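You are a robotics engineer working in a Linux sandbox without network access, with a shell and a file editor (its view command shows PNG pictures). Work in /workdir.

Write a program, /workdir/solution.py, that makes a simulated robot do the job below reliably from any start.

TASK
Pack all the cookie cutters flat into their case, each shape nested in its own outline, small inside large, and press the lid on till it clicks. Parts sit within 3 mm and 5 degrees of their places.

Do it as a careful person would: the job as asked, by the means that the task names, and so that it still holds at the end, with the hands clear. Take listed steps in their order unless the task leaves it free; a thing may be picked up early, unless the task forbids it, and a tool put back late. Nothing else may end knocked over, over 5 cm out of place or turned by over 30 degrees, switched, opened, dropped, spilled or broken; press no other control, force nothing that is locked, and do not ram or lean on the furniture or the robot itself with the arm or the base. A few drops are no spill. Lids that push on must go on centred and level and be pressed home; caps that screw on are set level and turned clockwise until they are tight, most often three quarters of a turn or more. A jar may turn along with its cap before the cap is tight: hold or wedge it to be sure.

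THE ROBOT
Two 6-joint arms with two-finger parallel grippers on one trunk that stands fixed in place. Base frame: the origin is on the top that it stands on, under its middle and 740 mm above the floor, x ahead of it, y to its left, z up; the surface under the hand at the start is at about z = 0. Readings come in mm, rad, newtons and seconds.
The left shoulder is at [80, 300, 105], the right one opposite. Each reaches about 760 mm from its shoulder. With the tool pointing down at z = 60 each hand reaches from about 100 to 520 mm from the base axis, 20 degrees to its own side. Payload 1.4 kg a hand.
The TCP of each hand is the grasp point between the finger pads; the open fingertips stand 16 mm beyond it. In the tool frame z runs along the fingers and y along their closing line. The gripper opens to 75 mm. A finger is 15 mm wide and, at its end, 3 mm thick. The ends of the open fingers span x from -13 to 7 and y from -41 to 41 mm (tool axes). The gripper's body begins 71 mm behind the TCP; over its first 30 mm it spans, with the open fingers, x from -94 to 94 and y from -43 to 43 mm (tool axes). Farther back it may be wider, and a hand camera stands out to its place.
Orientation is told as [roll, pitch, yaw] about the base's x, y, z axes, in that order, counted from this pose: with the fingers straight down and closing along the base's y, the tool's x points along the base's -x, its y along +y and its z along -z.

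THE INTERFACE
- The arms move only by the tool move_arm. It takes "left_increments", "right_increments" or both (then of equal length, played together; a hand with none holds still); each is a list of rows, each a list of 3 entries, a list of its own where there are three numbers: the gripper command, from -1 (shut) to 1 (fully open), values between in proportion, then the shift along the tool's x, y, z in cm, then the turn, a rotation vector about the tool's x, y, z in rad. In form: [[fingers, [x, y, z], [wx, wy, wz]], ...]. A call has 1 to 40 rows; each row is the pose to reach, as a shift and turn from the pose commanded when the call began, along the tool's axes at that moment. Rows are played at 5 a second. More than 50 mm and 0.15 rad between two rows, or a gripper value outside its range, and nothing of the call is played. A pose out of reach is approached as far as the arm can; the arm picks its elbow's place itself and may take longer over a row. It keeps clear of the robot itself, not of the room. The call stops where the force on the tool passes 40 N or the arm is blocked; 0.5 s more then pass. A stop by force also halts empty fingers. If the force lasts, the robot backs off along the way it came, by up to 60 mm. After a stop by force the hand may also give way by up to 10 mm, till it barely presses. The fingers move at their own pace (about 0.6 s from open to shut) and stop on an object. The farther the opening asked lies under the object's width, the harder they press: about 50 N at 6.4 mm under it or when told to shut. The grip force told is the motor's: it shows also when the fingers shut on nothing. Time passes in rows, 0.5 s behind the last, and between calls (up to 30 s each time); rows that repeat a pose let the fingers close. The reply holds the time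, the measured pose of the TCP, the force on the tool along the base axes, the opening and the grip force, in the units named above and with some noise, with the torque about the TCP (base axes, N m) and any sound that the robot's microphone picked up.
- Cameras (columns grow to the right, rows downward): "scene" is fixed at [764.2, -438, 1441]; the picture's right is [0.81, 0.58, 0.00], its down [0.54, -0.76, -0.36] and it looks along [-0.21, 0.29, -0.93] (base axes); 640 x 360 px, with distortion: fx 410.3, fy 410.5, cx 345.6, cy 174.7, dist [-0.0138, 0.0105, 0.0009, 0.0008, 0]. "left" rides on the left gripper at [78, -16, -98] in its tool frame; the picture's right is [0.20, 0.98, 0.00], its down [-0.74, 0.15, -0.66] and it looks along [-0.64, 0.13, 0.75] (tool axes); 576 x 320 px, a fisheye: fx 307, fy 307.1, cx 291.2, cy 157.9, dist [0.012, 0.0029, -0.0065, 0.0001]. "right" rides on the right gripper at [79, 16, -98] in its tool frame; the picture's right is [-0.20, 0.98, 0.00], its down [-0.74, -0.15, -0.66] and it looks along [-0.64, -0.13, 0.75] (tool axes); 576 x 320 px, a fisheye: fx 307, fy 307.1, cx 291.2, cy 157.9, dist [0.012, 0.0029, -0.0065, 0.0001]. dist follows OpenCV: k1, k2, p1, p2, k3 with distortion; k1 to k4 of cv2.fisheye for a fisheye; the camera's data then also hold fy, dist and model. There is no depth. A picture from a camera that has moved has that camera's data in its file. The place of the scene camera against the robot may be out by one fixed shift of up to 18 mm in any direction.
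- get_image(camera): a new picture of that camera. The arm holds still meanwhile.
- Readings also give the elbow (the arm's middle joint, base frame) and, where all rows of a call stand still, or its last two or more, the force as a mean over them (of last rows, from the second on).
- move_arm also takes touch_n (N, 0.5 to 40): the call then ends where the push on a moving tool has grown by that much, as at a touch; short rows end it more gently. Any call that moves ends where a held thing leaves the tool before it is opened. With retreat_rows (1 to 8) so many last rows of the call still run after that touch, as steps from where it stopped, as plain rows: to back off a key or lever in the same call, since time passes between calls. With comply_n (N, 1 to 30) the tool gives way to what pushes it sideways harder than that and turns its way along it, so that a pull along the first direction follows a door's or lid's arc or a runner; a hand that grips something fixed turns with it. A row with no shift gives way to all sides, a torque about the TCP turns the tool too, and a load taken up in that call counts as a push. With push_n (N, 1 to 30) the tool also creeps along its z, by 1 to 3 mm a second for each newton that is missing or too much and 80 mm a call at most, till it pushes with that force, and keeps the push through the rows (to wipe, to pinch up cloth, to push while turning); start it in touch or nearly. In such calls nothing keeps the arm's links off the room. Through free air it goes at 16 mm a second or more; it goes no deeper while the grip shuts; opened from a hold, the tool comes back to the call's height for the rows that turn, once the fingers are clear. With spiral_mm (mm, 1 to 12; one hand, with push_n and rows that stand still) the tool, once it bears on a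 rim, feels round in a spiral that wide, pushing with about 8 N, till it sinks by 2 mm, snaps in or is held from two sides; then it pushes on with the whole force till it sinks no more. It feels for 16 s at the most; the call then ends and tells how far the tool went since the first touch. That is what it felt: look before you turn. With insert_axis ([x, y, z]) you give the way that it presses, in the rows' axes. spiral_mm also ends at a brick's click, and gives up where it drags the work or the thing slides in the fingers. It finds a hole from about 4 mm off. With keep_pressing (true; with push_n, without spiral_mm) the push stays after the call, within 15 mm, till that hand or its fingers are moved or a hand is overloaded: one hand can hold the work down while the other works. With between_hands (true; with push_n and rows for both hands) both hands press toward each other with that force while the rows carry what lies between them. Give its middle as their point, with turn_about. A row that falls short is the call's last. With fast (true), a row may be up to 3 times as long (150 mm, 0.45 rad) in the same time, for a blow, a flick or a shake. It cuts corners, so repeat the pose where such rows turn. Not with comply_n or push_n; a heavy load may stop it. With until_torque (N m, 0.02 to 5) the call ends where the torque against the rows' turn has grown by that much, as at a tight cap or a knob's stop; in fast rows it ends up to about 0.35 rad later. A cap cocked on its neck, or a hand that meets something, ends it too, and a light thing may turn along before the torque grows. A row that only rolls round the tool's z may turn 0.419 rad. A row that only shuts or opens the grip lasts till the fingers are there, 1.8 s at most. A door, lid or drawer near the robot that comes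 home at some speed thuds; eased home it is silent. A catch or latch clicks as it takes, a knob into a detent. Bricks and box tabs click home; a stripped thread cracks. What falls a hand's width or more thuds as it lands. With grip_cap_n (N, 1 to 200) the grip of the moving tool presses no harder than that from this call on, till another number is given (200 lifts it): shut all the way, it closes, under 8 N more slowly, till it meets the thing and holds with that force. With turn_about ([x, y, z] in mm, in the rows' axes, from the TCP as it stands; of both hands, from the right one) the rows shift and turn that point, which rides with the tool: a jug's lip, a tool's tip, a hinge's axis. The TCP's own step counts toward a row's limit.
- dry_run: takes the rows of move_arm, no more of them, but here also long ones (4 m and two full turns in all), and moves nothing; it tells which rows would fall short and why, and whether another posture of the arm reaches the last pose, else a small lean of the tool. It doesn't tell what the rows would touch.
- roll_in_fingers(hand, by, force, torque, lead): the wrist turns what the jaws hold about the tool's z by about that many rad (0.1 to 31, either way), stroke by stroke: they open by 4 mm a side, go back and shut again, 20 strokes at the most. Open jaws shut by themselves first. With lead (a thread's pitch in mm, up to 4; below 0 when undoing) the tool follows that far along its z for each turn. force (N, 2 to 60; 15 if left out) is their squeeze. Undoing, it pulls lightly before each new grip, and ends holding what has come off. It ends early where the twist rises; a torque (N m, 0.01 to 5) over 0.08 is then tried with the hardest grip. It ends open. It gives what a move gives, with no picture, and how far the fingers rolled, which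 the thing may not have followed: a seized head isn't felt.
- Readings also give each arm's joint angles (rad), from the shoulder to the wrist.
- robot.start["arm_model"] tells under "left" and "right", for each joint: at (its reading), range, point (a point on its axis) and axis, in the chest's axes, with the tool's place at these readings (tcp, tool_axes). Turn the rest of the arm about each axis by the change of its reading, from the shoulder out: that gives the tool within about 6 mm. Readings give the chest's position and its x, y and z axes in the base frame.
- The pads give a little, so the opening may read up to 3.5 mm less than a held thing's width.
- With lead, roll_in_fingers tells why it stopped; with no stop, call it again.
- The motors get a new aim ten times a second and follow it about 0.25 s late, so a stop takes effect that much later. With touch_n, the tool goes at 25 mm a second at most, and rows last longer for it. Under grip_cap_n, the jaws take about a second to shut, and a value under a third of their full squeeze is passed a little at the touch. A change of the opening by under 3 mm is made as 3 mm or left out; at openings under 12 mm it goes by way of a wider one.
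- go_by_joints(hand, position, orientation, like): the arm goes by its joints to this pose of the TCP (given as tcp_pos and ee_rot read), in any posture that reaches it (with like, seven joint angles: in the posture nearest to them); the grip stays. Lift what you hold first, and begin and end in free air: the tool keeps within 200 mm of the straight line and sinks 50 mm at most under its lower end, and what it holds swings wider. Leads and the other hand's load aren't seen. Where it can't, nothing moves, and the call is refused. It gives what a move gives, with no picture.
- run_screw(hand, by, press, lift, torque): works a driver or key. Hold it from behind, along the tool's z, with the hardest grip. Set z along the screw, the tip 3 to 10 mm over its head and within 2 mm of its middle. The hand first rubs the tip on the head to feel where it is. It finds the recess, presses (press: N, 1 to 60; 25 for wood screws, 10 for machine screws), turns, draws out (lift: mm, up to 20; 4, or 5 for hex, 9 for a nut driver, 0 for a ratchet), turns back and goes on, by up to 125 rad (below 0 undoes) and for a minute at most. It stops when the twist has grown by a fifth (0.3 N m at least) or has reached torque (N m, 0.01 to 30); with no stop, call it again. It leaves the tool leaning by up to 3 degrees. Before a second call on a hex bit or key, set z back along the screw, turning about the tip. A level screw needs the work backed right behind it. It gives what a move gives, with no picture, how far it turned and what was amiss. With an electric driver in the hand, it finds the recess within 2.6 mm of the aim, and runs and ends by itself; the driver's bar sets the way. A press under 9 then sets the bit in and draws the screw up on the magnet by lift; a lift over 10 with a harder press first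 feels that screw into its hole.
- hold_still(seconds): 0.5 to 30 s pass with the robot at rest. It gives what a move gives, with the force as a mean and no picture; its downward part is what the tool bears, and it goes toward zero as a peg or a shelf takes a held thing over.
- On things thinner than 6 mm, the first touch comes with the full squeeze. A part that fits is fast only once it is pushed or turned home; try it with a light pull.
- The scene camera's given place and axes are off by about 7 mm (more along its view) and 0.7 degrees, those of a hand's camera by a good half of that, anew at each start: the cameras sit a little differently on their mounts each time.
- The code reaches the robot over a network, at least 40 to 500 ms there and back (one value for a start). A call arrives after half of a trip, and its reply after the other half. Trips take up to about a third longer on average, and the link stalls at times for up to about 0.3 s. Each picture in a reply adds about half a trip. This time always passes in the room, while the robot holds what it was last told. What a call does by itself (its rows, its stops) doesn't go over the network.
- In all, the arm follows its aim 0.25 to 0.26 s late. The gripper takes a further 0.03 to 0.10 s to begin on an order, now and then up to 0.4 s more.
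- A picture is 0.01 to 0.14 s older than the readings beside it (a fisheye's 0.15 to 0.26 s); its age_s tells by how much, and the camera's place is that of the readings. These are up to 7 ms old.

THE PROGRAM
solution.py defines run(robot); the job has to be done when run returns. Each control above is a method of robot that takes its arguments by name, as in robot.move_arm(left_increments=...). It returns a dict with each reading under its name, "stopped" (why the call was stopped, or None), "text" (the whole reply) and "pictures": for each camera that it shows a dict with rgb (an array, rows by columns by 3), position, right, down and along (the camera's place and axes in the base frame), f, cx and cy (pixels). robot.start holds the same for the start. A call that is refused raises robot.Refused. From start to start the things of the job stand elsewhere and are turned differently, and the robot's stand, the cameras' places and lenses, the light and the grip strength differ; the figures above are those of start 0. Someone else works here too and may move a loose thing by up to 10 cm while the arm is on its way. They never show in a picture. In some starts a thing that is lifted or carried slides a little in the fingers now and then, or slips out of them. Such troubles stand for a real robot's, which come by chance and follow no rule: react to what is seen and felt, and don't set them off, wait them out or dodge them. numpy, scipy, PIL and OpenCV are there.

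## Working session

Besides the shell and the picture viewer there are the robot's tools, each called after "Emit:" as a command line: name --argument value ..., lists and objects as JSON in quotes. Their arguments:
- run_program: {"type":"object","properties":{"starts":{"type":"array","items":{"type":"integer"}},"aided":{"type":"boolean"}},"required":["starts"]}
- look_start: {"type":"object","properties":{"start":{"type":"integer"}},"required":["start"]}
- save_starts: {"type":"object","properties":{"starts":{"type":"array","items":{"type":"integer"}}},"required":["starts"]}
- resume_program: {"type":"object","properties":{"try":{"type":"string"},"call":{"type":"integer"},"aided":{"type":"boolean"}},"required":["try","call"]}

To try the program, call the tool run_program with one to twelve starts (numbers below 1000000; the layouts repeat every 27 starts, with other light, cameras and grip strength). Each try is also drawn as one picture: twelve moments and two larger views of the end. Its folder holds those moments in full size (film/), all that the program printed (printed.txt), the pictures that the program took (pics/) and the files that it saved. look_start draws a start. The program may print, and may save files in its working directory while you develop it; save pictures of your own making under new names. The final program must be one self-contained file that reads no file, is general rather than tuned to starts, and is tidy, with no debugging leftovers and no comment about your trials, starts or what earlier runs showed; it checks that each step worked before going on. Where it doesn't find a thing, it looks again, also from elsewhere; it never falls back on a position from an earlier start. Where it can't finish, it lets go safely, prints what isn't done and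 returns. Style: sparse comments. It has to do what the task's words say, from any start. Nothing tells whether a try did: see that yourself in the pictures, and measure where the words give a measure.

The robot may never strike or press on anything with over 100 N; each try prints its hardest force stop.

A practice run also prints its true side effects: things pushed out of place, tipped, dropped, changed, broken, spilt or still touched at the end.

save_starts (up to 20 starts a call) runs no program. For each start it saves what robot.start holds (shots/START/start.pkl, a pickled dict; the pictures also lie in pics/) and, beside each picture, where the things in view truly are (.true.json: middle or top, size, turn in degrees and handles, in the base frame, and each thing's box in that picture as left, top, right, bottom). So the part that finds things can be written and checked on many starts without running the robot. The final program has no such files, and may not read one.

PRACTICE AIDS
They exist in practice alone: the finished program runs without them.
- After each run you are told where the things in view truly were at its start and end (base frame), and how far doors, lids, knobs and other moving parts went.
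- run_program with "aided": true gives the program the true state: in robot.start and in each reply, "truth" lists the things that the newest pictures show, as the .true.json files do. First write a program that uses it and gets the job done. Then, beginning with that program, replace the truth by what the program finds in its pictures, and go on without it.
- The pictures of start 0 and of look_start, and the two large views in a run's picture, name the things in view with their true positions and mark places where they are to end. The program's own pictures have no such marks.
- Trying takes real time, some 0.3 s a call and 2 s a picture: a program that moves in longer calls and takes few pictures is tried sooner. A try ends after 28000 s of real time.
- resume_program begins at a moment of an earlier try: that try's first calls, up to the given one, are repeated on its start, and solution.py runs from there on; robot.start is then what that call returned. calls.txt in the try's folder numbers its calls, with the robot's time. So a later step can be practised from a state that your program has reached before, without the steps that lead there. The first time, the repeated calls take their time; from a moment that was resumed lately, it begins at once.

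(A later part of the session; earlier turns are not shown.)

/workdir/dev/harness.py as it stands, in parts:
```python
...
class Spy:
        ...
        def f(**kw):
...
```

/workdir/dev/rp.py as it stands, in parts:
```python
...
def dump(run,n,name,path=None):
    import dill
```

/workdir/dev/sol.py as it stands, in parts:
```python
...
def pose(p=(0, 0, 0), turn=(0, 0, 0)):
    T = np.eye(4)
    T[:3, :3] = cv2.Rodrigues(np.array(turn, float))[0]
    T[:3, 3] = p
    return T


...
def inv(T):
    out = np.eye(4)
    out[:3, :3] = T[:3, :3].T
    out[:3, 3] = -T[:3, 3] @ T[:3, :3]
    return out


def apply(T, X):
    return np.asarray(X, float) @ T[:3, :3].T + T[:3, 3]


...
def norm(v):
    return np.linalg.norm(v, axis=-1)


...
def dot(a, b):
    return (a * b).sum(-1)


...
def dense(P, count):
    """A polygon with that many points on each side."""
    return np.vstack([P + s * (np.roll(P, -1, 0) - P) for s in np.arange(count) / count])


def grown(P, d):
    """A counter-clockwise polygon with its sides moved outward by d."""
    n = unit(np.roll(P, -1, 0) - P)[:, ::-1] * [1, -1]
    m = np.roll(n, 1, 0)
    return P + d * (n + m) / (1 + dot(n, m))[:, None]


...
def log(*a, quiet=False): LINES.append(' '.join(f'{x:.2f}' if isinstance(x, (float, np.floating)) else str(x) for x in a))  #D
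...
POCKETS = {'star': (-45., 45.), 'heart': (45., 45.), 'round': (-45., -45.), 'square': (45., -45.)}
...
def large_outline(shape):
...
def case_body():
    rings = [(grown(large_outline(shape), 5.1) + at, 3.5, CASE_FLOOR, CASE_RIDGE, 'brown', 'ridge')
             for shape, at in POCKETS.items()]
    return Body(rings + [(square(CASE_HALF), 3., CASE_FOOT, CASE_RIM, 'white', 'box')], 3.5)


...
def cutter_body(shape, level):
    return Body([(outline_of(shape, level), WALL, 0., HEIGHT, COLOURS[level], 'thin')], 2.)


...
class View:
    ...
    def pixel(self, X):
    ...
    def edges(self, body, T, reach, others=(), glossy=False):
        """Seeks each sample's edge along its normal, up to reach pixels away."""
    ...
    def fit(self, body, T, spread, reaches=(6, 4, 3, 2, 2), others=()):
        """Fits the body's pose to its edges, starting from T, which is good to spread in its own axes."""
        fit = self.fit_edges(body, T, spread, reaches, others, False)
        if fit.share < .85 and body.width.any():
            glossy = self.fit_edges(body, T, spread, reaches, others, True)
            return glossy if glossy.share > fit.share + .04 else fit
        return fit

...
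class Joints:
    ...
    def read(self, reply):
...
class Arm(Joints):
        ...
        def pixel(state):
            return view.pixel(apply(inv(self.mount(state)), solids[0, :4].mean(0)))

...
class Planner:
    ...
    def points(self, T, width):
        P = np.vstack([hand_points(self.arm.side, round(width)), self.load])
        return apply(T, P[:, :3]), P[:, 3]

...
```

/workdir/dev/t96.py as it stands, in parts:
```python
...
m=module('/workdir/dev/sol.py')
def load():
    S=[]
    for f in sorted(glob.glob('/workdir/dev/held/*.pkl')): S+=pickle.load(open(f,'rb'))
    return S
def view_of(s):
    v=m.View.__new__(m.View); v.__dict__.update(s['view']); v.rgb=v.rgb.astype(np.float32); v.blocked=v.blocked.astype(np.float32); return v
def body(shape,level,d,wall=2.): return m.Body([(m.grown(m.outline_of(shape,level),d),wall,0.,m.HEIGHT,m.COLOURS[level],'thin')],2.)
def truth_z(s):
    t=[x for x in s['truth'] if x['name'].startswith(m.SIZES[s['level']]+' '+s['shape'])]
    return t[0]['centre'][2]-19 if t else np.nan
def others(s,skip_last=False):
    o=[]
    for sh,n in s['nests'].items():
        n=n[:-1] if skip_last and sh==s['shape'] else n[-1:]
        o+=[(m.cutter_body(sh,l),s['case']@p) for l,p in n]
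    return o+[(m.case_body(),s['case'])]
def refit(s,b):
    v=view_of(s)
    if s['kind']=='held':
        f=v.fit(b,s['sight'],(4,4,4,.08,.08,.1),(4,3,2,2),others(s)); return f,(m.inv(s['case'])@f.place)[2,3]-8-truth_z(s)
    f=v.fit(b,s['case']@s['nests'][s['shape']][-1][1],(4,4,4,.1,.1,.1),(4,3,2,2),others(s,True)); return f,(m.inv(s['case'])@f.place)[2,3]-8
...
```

View /tmp/a.png

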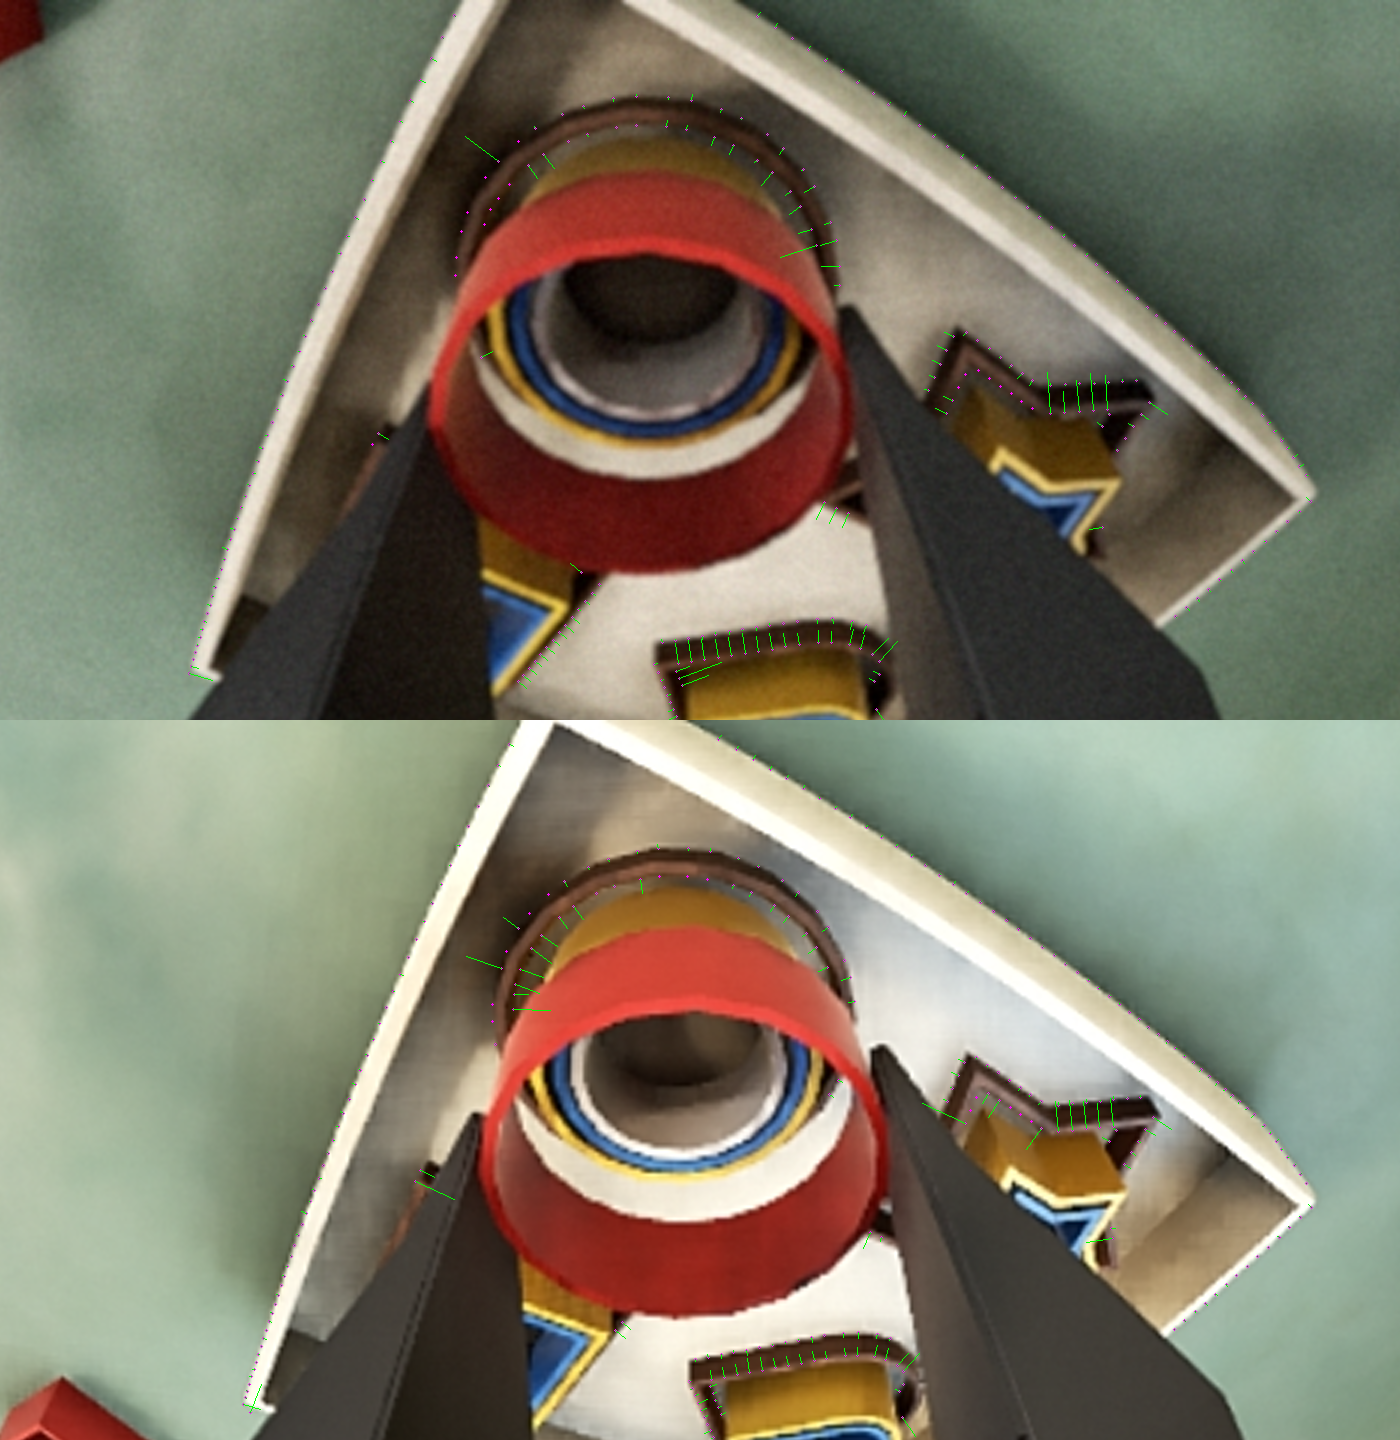

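```bash
cd /workdir/dev && cat > t99.py <<'E'
from t96 import *
S=load()[::2]
b=m.case_body(); P0=b.points.copy()
box=np.abs(P0[:,:2]).max(1)>90; vert=b.tangent[:,2]>.5; top=b.other[:,2]>.5; foot=b.other[:,2]<-.5
pk=np.array(list(m.POCKETS.values())); which=np.argmin(m.norm(P0[:,None,:2]-pk),1)
outer=np.zeros(len(P0),bool)
for k,sh in enumerate(m.POCKETS):
    O=m.dense(m.grown(m.large_outline(sh),5.1)+pk[k],60); d=m.norm(P0[:,None,:2]-O).min(1); outer|=(which==k)&(d<1)&~box
nrm=np.where(vert[:,None],(b.face+b.other)/(1+m.dot(b.face,b.other))[:,None],b.face)
names=[];B=[]
def par(n,mask,d): names.append(n); B.append(mask[:,None]*d)
par('box top n',box&top,nrm); par('box top z',box&top,m.UP); par('box foot n',box&foot,nrm); par('box foot z',box&foot,m.UP); par('box vert',box&vert,nrm)
for k,sh in enumerate(m.POCKETS):
    par(sh+' out',~box&(which==k)&outer,nrm); par(sh+' in',~box&(which==k)&~outer,nrm)
    par(sh+' y',~box&(which==k)&(sh in('heart','star')),np.array([0,1.,0]))
par('ridge top z',~box&top,m.UP)
B=np.array(B); names+=['px box','px ridge']; K=len(names); th=np.zeros(K)
views=[view_of(s) for s in S]; Ts=[s['case'] for s in S]
for it in range(7):
    b.points=P0+np.tensordot(th[:-2],B,1); H=np.eye(K)*1e-1; g=1e-1*th; keep=[]; res=[]
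    for j,(s,v) in enumerate(zip(S,views)):
        o=others(s)[:-1]+([(m.cutter_body(s['shape'],s['level']),s['sight'])] if s['kind']=='held' else [])
        T=Ts[j]; i,uv,n,c=v.edges(b,T,3,o); P=b.points[i]; px=np.c_[box[i],~box[i]]*1.
        miss0=m.dot(v.pixel(m.apply(T,P))-uv,n); miss=miss0+px@th[-2:]
        G=(m.dot(v.pixel(m.apply(T,P+.01*np.eye(3)[:,None]))-uv,n)-miss0).T/.01
        J=np.c_[G,np.cross(P,G)]; A=np.c_[np.einsum('kij,ij->ik',B[:,i],G),px]
        w=1/((1.2 if it<3 else .5)**2+miss**2); Hi=np.linalg.inv((J.T*w)@J); C=(A.T*w)@J
        H+=(A.T*w)@A-C@Hi@C.T; g+=A.T@(w*miss)-C@Hi@J.T@(w*miss); keep.append((Hi,C,J.T@(w*miss))); res.append(miss)
    d=-np.linalg.solve(H,g); th+=d
    for j,(Hi,C,r) in enumerate(keep):
        e=-Hi@(r+C.T@d); Ts[j]=Ts[j]@m.pose(e[:3],e[3:])
    res=np.concatenate(res); print(it,np.median(abs(res)).round(3),(abs(res)<.7).mean().round(3))
for n,t in zip(names,th): print(n,round(t,2))
up=np.array([(s['cam']@T)[:2,2] for s,T in zip(S,Ts)]); up0=np.array([(s['cam']@s['case'])[:2,2] for s in S]); print(up.std(0)*1e3,up0.std(0)*1e3)
E
OMP_NUM_THREADS=2 python3 t99.py
```

```text
0 0.226 0.77
1 0.215 0.807
2 0.216 0.809
3 0.217 0.809
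4 0.192 0.81
5 0.185 0.811
6 0.182 0.812
box top n -0.36
box top z -0.3
box foot n 0.15
box foot z 1.1
box vert 0.1
star out -0.09
star in 0.12
star y -0.02
heart out -0.25
heart in 0.18
heart y -0.11
round out -0.33
round in 0.27
round y 0.0
square out -0.14
square in 0.09
square y 0.0
ridge top z -0.16
px box 0.35
px ridge 0.23
[2.8 4.5] [3.5 4.1]
```

```bash
cd /workdir/dev && sed -i 's/px=np.c_\[box\[i\],~box\[i\]\]\*1\./px=np.c_[box[i],~box[i]]*0./' t99.py && cat >> t99.py <<'E'
pickle.dump(b.points,open('case_points.pkl','wb'))
E
OMP_NUM_THREADS=2 python3 t99.py | tail -22 | tr '\n' ';'
cat > t100.py <<'E'
from t96 import *
D={'star':-.18,'heart':-.14,'round':-.25,'square':.05}
S=[s for s in load() if s['kind']=='held' and s['z']>23]
b=m.case_body(); P0=b.points.copy(); P1=pickle.load(open('case_points.pkl','rb')); R={}
for s in S:
    v=view_of(s); f,e=refit(s,body(s['shape'],s['level'],D[s['shape']])); row=[e]
    o=others(s)[:-1]+[(m.cutter_body(s['shape'],s['level']),s['sight'])]
    b.points=P1
    for reaches in ((6,4,3,2,2),(6,4,4,3,3)):
        c=v.fit(b,s['case'],(15,15,15,.08,.08,.1),reaches,o); row.append((m.inv(c.place)@f.place)[2,3]-8-truth_z(s))
    b.points=P0
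    R.setdefault((s['shape'],s['level']),[]).append(row)
for k in sorted(R): print(k,len(R[k]),np.nanmean(R[k],0),np.nanstd(R[k],0))
A=np.vstack(list(R.values())); print(np.sqrt(np.nanmean(A**2,0)))
E
echo; python3 t100.py
```

```text
6 0.174 0.816;box top n -0.2;box top z -0.03;box foot n 0.35;box foot z 1.16;box vert 0.28;star out 0.03;star in 0.23;star y -0.01;heart out -0.13;heart in 0.29;heart y -0.09;round out -0.21;round in 0.38;round y 0.0;square out -0.03;square in 0.2;square y 0.0;ridge top z 0.07;px box 0.0;px ridge 0.0;[2.9 4.5] [3.5 4.1];
('heart', 0) 27 [-0.2 -0.4 -0.5] [0.6 0.6 0.5]
('heart', 1) 28 [ 0.2 -0.  -0. ] [0.4 0.4 0.4]
('heart', 2) 14 [-0.2 -0.4 -0.4] [0.3 0.3 0.3]
('round', 0) 27 [-1.  -0.6 -0.6] [1.1 0.7 0.6]
('round', 1) 28 [ 0.1 -0.  -0. ] [0.9 0.7 0.7]
('round', 2) 27 [ 0.1 -0.1 -0.1] [0.6 0.5 0.5]
('round', 3) 14 [0.9 0.7 0.7] [1.9 1.9 1.9]
('square', 0) 28 [-0.2 -0.5 -0.5] [0.5 0.4 0.4]
('square', 1) 28 [ 0.4 -0.   0. ] [0.3 0.3 0.3]
('square', 2) 14 [-0.3 -0.6 -0.6] [0.4 0.4 0.4]
('star', 0) 28 [-0.1  0.   0.1] [0.9 0.8 0.7]
('star', 1) 28 [0.  0.2 0.2] [0.9 0.6 0.5]
('star', 2) 14 [-0.  -0.1 -0.2] [0.8 0.6 0.6]
[0.9 0.8 0.7]
```

```bash
cd /workdir && cat > dev/t101.py <<'E'
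import re,sys,pickle,numpy as np
def nums(s): return [float(x) for x in re.findall(r'-?\d+\.?\d*',s)]
H={}
for run in sys.argv[1:]:
    st,L=pickle.load(open(f'/workdir/runs/{run}/log.pkl','rb'))
    T=open(f'/workdir/runs/{run}/log.txt').read().split('\n'); name=''; nud=[]
    for l in T:
        if l.startswith('take'): name=' '.join(l.split()[1:3])
        if l.startswith('#'): n=int(l.split()[0][1:])
        if l.startswith('line up'): nud=[]; lu=nums(l)
        if l.startswith('nudge'): nud.append(nums(l))
        if l.startswith('passed 22'):
            v=nums(l); t=[x for x in L[n-1]['r'].get('truth',[]) if x['name'].startswith(name)]
            if not t: continue
            z=t[0]['centre'][2]-19; H[z]=H.get(z,0)+1
            if z>=21 or v[3]>20.3 or np.hypot(*v[1:3])>2.4: print(run[4:],n,name,'true',z,'t',t[0]['tilt'],'seen',v[1:6],'from',lu[2:4],' '.join(f'{q[1]:.0f}>{q[7]:.0f}' for q in nud))
print(sorted(H.items()))
E
python3 dev/t101.py $(ls runs | grep '^04[12]_') | cut -c1-170
```

```text
start36 232 small round true 22.0 t 0 seen [-0.3, -0.6, 19.2, -4.4, 20.8] from [0.4, -0.4] 14>11 14>11 14>9 6>0 6>1
start36 295 medium round true 22.0 t 1 seen [-0.5, -0.7, 19.7, -19.8, 4.6] from [-0.1, -0.2] 14>12 14>10 14>7 8>-0 8>-0
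start36 503 large round true 24.0 t 3 seen [-1.1, -0.9, 20.1, -6.6, 34.1] from [0.5, -0.2] 14>12 14>10
start40 573 large round true 21.0 t 2 seen [0.5, 0.6, 18.3, 7.1, 1.0] from [0.4, -0.4] 14>15 14>13 9>2 8>2 7>0
start43 265 medium star true 21.0 t 1 seen [0.6, -0.1, 18.8, -14.1, -12.8] from [0.1, 0.4] 10>17 9>4 5>2
start45 437 large round true 21.0 t 2 seen [-0.6, -0.6, 17.8, -7.9, 8.9] from [-0.3, -0.2] 16>12 16>14 10>2 7>0 7>1
start46 587 large round true 22.0 t 1 seen [-0.1, -0.6, 20.1, -14.3, -4.7] from [-0.1, -0.2] 14>19 14>7 9>0 9>0 9>0
start47 596 large round true 23.0 t 2 seen [-0.2, 0.1, 20.1, -17.9, 24.6] from [0.1, 0.2] 14>11 14>16 12>0 11>-0 11>0
start50 425 large round true 23.0 t 1 seen [-0.3, -0.0, 19.4, -1.5, 17.8] from [0.1, 0.1] 12>11 12>13 8>0 8>0 8>0
start52 237 medium round true 21.0 t 1 seen [-0.2, -1.3, 18.7, -23.5, 2.0] from [-0.1, -0.5] 14>13 14>15
start59 493 large round true 22.0 t 2 seen [-0.8, 0.3, 18.5, -10.1, 16.2] from [-0.0, 0.1] 14>14 14>12 10>2 8>1 7>2
start60 588 large star true 23.0 t 2 seen [0.5, 1.1, 22.6, -41.8, 17.0] from [0.3, 0.2] 9>3
start60 653 large heart true 21.0 t 3 seen [-1.5, -0.7, 20.8, 2.2, -33.8] from [-0.4, -0.2] 8>1 8>2
start75 674 large round true 22.0 t 1 seen [-0.4, 0.6, 19.9, -15.6, 19.4] from [0.4, 0.1] 13>19 12>4 8>1 7>0 7>-0
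start102 681 large square true 21.0 t 1 seen [0.7, -3.1, 20.7, 2.0, 4.4] from [0.2, -0.0] 11>16 11>2 9>2
start102 758 large round true 22.0 t 0 seen [-0.5, 0.0, 18.3, 4.0, -0.6] from [-0.2, -0.0] 13>16 13>5 7>1 7>1 7>-0
start105 777 large heart true 20.0 t 1 seen [-3.7, -4.0, 19.1, 5.2, -24.8] from [-0.0, -0.0] 31>30 31>28 29>21
start110 355 medium round true 21.0 t 2 seen [-0.4, -0.5, 19.4, -35.8, 16.2] from [-0.0, 0.2] 13>11 13>12 6>3
start110 653 large round true 22.0 t 1 seen [-0.3, -0.5, 19.2, -3.6, 11.8] from [-0.1, 0.0] 13>11 13>11 8>3 6>0 7>-0
start111 534 large star true 21.0 t 1 seen [0.7, -0.8, 19.2, -18.1, -6.8] from [0.3, -0.3] 10>14 10>8 4>9 -5>-8
start116 702 large round true 22.0 t 1 seen [-0.9, 0.2, 18.5, -0.9, 13.1] from [-0.1, 0.3] 16>16 16>16 11>0 11>2 8>1
start119 434 large round true 22.0 t 1 seen [-1.5, -0.0, 19.0, -5.2, 31.8] from [-0.3, -0.1] 13>12 13>14 12>1 10>3 8>1
start119 531 large heart true 23.0 t 1 seen [-1.1, -1.3, 21.8, -6.8, 0.7] from [-0.1, 0.2] 9>5 9>2
start119 540 large heart true 25.0 t 0 seen [0.2, 1.0, 24.1, -4.7, 0.6] from [-0.4, -0.0] 9>9
start119 553 large heart true 23.0 t 1 seen [-0.7, -0.1, 22.1, -16.7, 10.1] from [-0.7, 0.1] 9>7
start119 579 large heart true 22.0 t 1 seen [-0.7, -1.1, 21.4, -13.7, -1.6] from [-0.2, -0.1] 9>0 9>6 9>6 9>1
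start120 577 large round true 22.0 t 1 seen [-1.1, 0.4, 18.8, 0.5, 14.9] from [-0.4, 0.3] 13>14 13>8 7>1 7>-0 6>0
start134 529 large heart true 27.0 t 0 seen [0.4, 0.4, 26.3, 3.4, -2.8] from [0.4, 0.1] 10>2
start60 326 medium star true 22.0 t 1 seen [-0.3, 1.5, 20.5, -11.2, 9.0] from [-0.3, -0.1] 9>16
start60 600 large heart true 22.0 t 2 seen [-2.1, -0.9, 22.0, 21.3, -6.8] from [0.1, 0.3] 8>0
start60 619 large heart true 22.0 t 0 seen [1.5, 0.7, 21.9, 3.5, 7.1] from [0.4, 0.3] 8>9
start60 636 large heart true 21.0 t 1 seen [2.2, -0.1, 21.0, 0.1, -7.4] from [0.0, -0.1] 8>6 8>0
start69 575 large heart true 21.0 t 2 seen [0.2, -0.3, 19.9, 17.0, -41.0] from [0.3, -0.0] 41>43 41>36 41>40
[(9.0, 1), (14.0, 1), (15.0, 1), (16.0, 10), (17.0, 29), (18.0, 74), (19.0, 64), (20.0, 24), (21.0, 10), (22.0, 14), (23.0, 5), (24.0, 1), (25.0, 1), (27.0, 1)]
```

```bash
cd /workdir && wc -l src/*.py && cat dev/build.sh && cat src/10_head.py src/15_log.py src/20_parts.py
```

```text
   124 src/10_head.py
     3 src/15_log.py
   137 src/20_parts.py
   199 src/30_view.py
    67 src/40_kin.py
   324 src/50_arm.py
   106 src/60_table.py
   457 src/62_plan.py
   514 src/70_hand.py
   285 src/75_pack.py
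   157 src/80_lid.py
    12 src/90_run.py
  2385 total
#!/bin/bash
cd /workdir; cat src/[0-9]*.py > dev/sol.py; cp dev/sol.py solution.py
[ -n "$1" ] && cat "$@" >> solution.py
python3 -m py_compile solution.py
"""Packs nested cookie cutters into their case and presses the lid on.

Lengths are in mm, angles in rad. Poses are 4x4 matrices.
"""
import functools
import itertools

import cv2
import numpy as np
from scipy.spatial.transform import Rotation

PI = np.pi
UP = np.array([0., 0., 1.])


class Trouble(Exception):
    """A step did not work."""


# ---------------------------------------------------------------- geometry

def pose(p=(0, 0, 0), turn=(0, 0, 0)):
    T = np.eye(4)
    T[:3, :3] = cv2.Rodrigues(np.array(turn, float))[0]
    T[:3, 3] = p
    return T


def flat(x, y, yaw=0., z=0.):
    return pose((x, y, z), (0, 0, yaw))


def inv(T):
    out = np.eye(4)
    out[:3, :3] = T[:3, :3].T
    out[:3, 3] = -T[:3, 3] @ T[:3, :3]
    return out


def apply(T, X):
    return np.asarray(X, float) @ T[:3, :3].T + T[:3, 3]


def turn_of(T):
    return Rotation.from_matrix(T[:3, :3]).as_rotvec()


def twist(T):
    return np.r_[T[:3, 3], turn_of(T)]


def yaw_of(T):
    return np.arctan2(T[1, 0] - T[0, 1], T[0, 0] + T[1, 1])


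def tilt_of(T):
    return np.arccos(np.clip(T[2, 2], -1, 1))


def levelled(T, z=0.):
    return flat(T[0, 3], T[1, 3], yaw_of(T), z)


def raised(T, dz):
    return pose((0, 0, dz)) @ T


def gap(A, B):
    """Distance and angle between two poses."""
    d = twist(inv(A) @ B)
    return norm(d[:3]), norm(d[3:])


def blend(A, B, s):
    T = A @ pose(turn=s * turn_of(inv(A) @ B))
    T[:3, 3] = A[:3, 3] + s * (B[:3, 3] - A[:3, 3])
    return T


def wrap(a, period=2 * PI):
    return (a + period / 2) % period - period / 2


def norm(v):
    return np.linalg.norm(v, axis=-1)


def unit(v):
    return v / (norm(v)[..., None] + 1e-12)


def unit_at(angle):
    return np.array([np.cos(angle), np.sin(angle)])


def dot(a, b):
    return (a * b).sum(-1)


def ramp(v, low, high):
    return np.clip((v - low) / (high - low), 0, 1)


def circle(radius, count=24):
    a = np.arange(count) * 2 * PI / count
    return radius * np.c_[np.cos(a), np.sin(a)]


def square(half):
    return half * np.array([[1., 1], [-1, 1], [-1, -1], [1, -1]])


def dense(P, count):
    """A polygon with that many points on each side."""
    return np.vstack([P + s * (np.roll(P, -1, 0) - P) for s in np.arange(count) / count])


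def grown(P, d):
    """A counter-clockwise polygon with its sides moved outward by d."""
    n = unit(np.roll(P, -1, 0) - P)[:, ::-1] * [1, -1]
    m = np.roll(n, 1, 0)
    return P + d * (n + m) / (1 + dot(n, m))[:, None]


np.set_printoptions(precision=1, suppress=True, linewidth=200)  #D
LINES = []  #D
def log(*a, quiet=False): LINES.append(' '.join(f'{x:.2f}' if isinstance(x, (float, np.floating)) else str(x) for x in a))  #D
# ---------------------------------------------------------------- the parts

WALL, HEIGHT, NEST_STEP = 2., 22., 3.5
CASE_HALF, CASE_FOOT, CASE_FLOOR, CASE_RIDGE, CASE_RIM = 95.8, 3., 8., 13., 34.6
LID_HALF, LID_TOP, KNOB_RADIUS, KNOB_FOOT, KNOB_TOP = 100., 13.5, 16.2, 34., 42.
COLOURS = ('red', 'yellow', 'blue', 'white')
SIZES = ('large', 'medium', 'small', 'tiny')
POCKETS = {'star': (-45., 45.), 'heart': (45., 45.), 'round': (-45., -45.), 'square': (45., -45.)}
SYMMETRY = {'star': 5, 'heart': 1, 'round': 24, 'square': 4}


def large_outline(shape):
    if shape == 'star':
        return circle(32., 10)[:, ::-1] * [-1, 1] * np.tile([1, .6], 5)[:, None]
    if shape == 'heart':
        a = np.linspace(-PI / 4, 3 * PI / 4, 8)
        lobe = 17.4 * np.c_[np.cos(a), np.sin(a)] + [12.3, 9.75]
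        return np.vstack([[0, -27.15], lobe, lobe[-2::-1] * [-1, 1]])
    return circle(30.2) if shape == 'round' else square(25.5)


def outline_of(shape, level):
    return grown(large_outline(shape), -NEST_STEP * level)


def likeness(rgb, colour):
    """How surely pixels are of a colour, from 0 to 1."""
    r, g, b = np.moveaxis(rgb, -1, 0)
    if colour == 'red':
        return ramp((r - g - .7 * np.abs(g - b)) / (r + 15), .2, .36)
    if colour == 'yellow':
        return ramp((np.minimum(g, .95 * r) - b - 2 * np.maximum(g - r, 0)) / (r + 15), .17, .3)
    if colour == 'blue':
        return ramp((b - (r + g) / 2) / (b + 15), .16, .3)
    return ramp((r + b - 1.9 * g) / (g + 15), -.12, 0) * ramp(g, 70, 130)


HUE = {'red': (1, -.6, -.6), 'yellow': (.5, .5, -1.2), 'blue': (-1.2, 0, 1),
       'white': (.5, 0, .5), 'brown': (-.33, -.33, -.33), 'wood': (0, .7, .3)}


class Body:
    """Upright walls, with sample points on the edges that a picture can show.

    A ring is (outline, wall, foot, top, colour, kind). The top of a 'thin'
    ring shows as one bright band; 'ridge' and 'box' rings show as outlines
    against what lies behind them, a box only on its outside.
    """

    def __init__(self, rings, spacing=2.5):
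        rows, walls = [], []

        def along(P):
            e = np.roll(P, -1, 0) - P
            length = norm(e)
            count = np.maximum(1, np.round((length - 1.5) / spacing).astype(int))
            i = np.repeat(np.arange(len(P)), count)
            f = np.concatenate([(np.arange(k) + .5) / k - .5 for k in count])
            t = unit(e)[i]
            p = P[i] + e[i] / 2 + t * (f * np.maximum(length[i] - 1.5, 0))[:, None]
            return p, t, t[:, ::-1] * [1, -1]

        def add(p, z, tangent, face, other, width=0.):
            zero = np.zeros((len(p), 1))
            vectors = [np.c_[v, zero] if v.ndim == 2 else zero + v for v in (tangent, face, other)]
            rows.append(np.c_[p, zero + z, np.hstack(vectors), zero + width, zero + HUE[colour]])

        for outline, wall, foot, top, colour, kind in rings:
            if kind == 'thin':
                p, t, n = along(grown(outline, -wall / 2))
                add(p, top, t, n, UP, wall)
                self.colour = colour
            for P, side in ((outline, 1), (grown(outline, -wall), -1)):
                walls.append(np.c_[P, np.roll(P, -1, 0) - P, np.tile([foot, top], (len(P), 1))])
                if kind == 'box' and side < 0:
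                    continue
                p, t, n = along(P)
                add(p, foot, t, side * n, -UP)
                if kind != 'thin':
                    add(p, top, t, side * n, UP)
                if side > 0:
                    n = unit(np.roll(P, -1, 0) - P)[:, ::-1] * [1, -1]
                    for z in np.arange(foot + 3, top - 3, 3.2):
                        add(P, z, UP, n, np.roll(n, 1, 0))
        rows = np.vstack(rows)
        self.points, self.tangent, self.face, self.other = np.split(rows[:, :12], 4, axis=1)
        self.width, self.hue = rows[:, 12], rows[:, 13:]
        self.start, self.run, self.span = np.split(np.vstack(walls), 3, axis=1)

    def hides(self, eye, X, beyond):
        """Whether a wall cuts the sight lines from eye to X, up to that share of their length."""
        D, w, e = X - eye, self.start - eye[:2], self.run
        det = np.outer(D[:, 0], e[:, 1]) - np.outer(D[:, 1], e[:, 0]) + 1e-9
        t = (w[:, 0] * e[:, 1] - w[:, 1] * e[:, 0]) / det
        u = (np.outer(D[:, 1], w[:, 0]) - np.outer(D[:, 0], w[:, 1])) / det
        z = eye[2] + t * D[:, 2:]
        return ((u >= 0) & (u <= 1) & (t > 0) & (t < beyond)
                & (z > self.span[:, 0]) & (z < self.span[:, 1])).any(1)

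    def visible(self, eye):
        """The samples that show from eye, and the way out of the body across each."""
        V = eye - self.points
        i = np.flatnonzero(((dot(V, self.face) > 0) != (dot(V, self.other) > 0)) | (self.width > 0))
        band, X = self.width[i] > 0, self.points[i]
        out = unit(np.cross(self.tangent[i], V[i]))
        out *= np.sign(dot(out, self.face[i] + self.other[i] * ~band[:, None]))[:, None]
        ok = np.empty(len(i), bool)
        ok[band] = ~self.hides(eye, X[band], .995)
        ok[~band] = ~self.hides(eye, (X + .7 * out)[~band], 2) & ~self.hides(eye, X[~band], .97)
        return i[ok], out[ok]


@functools.lru_cache(None)
def case_body():
    rings = [(grown(large_outline(shape), 5.1) + at, 3.5, CASE_FLOOR, CASE_RIDGE, 'brown', 'ridge')
             for shape, at in POCKETS.items()]
    return Body(rings + [(square(CASE_HALF), 3., CASE_FOOT, CASE_RIM, 'white', 'box')], 3.5)


class LidBody(Body):
    def hides(self, eye, X, beyond):
        t = (LID_TOP - eye[2]) / (X[:, 2] - eye[2])
        hit = eye + t[:, None] * (X - eye)
        return super().hides(eye, X, beyond) | (t > 0) & (t < min(beyond, .99)) & (np.abs(hit[:, :2]).max(1) < LID_HALF)


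@functools.lru_cache(None)
def lid_body():
    return LidBody([(square(LID_HALF), LID_HALF - 1, 0., LID_TOP, 'red', 'box'),
                    (circle(KNOB_RADIUS), KNOB_RADIUS - 1, KNOB_FOOT, KNOB_TOP, 'wood', 'box')], 3.5)


@functools.lru_cache(None)
def cutter_body(shape, level):
    return Body([(outline_of(shape, level), WALL, 0., HEIGHT, COLOURS[level], 'thin')], 2.)
```

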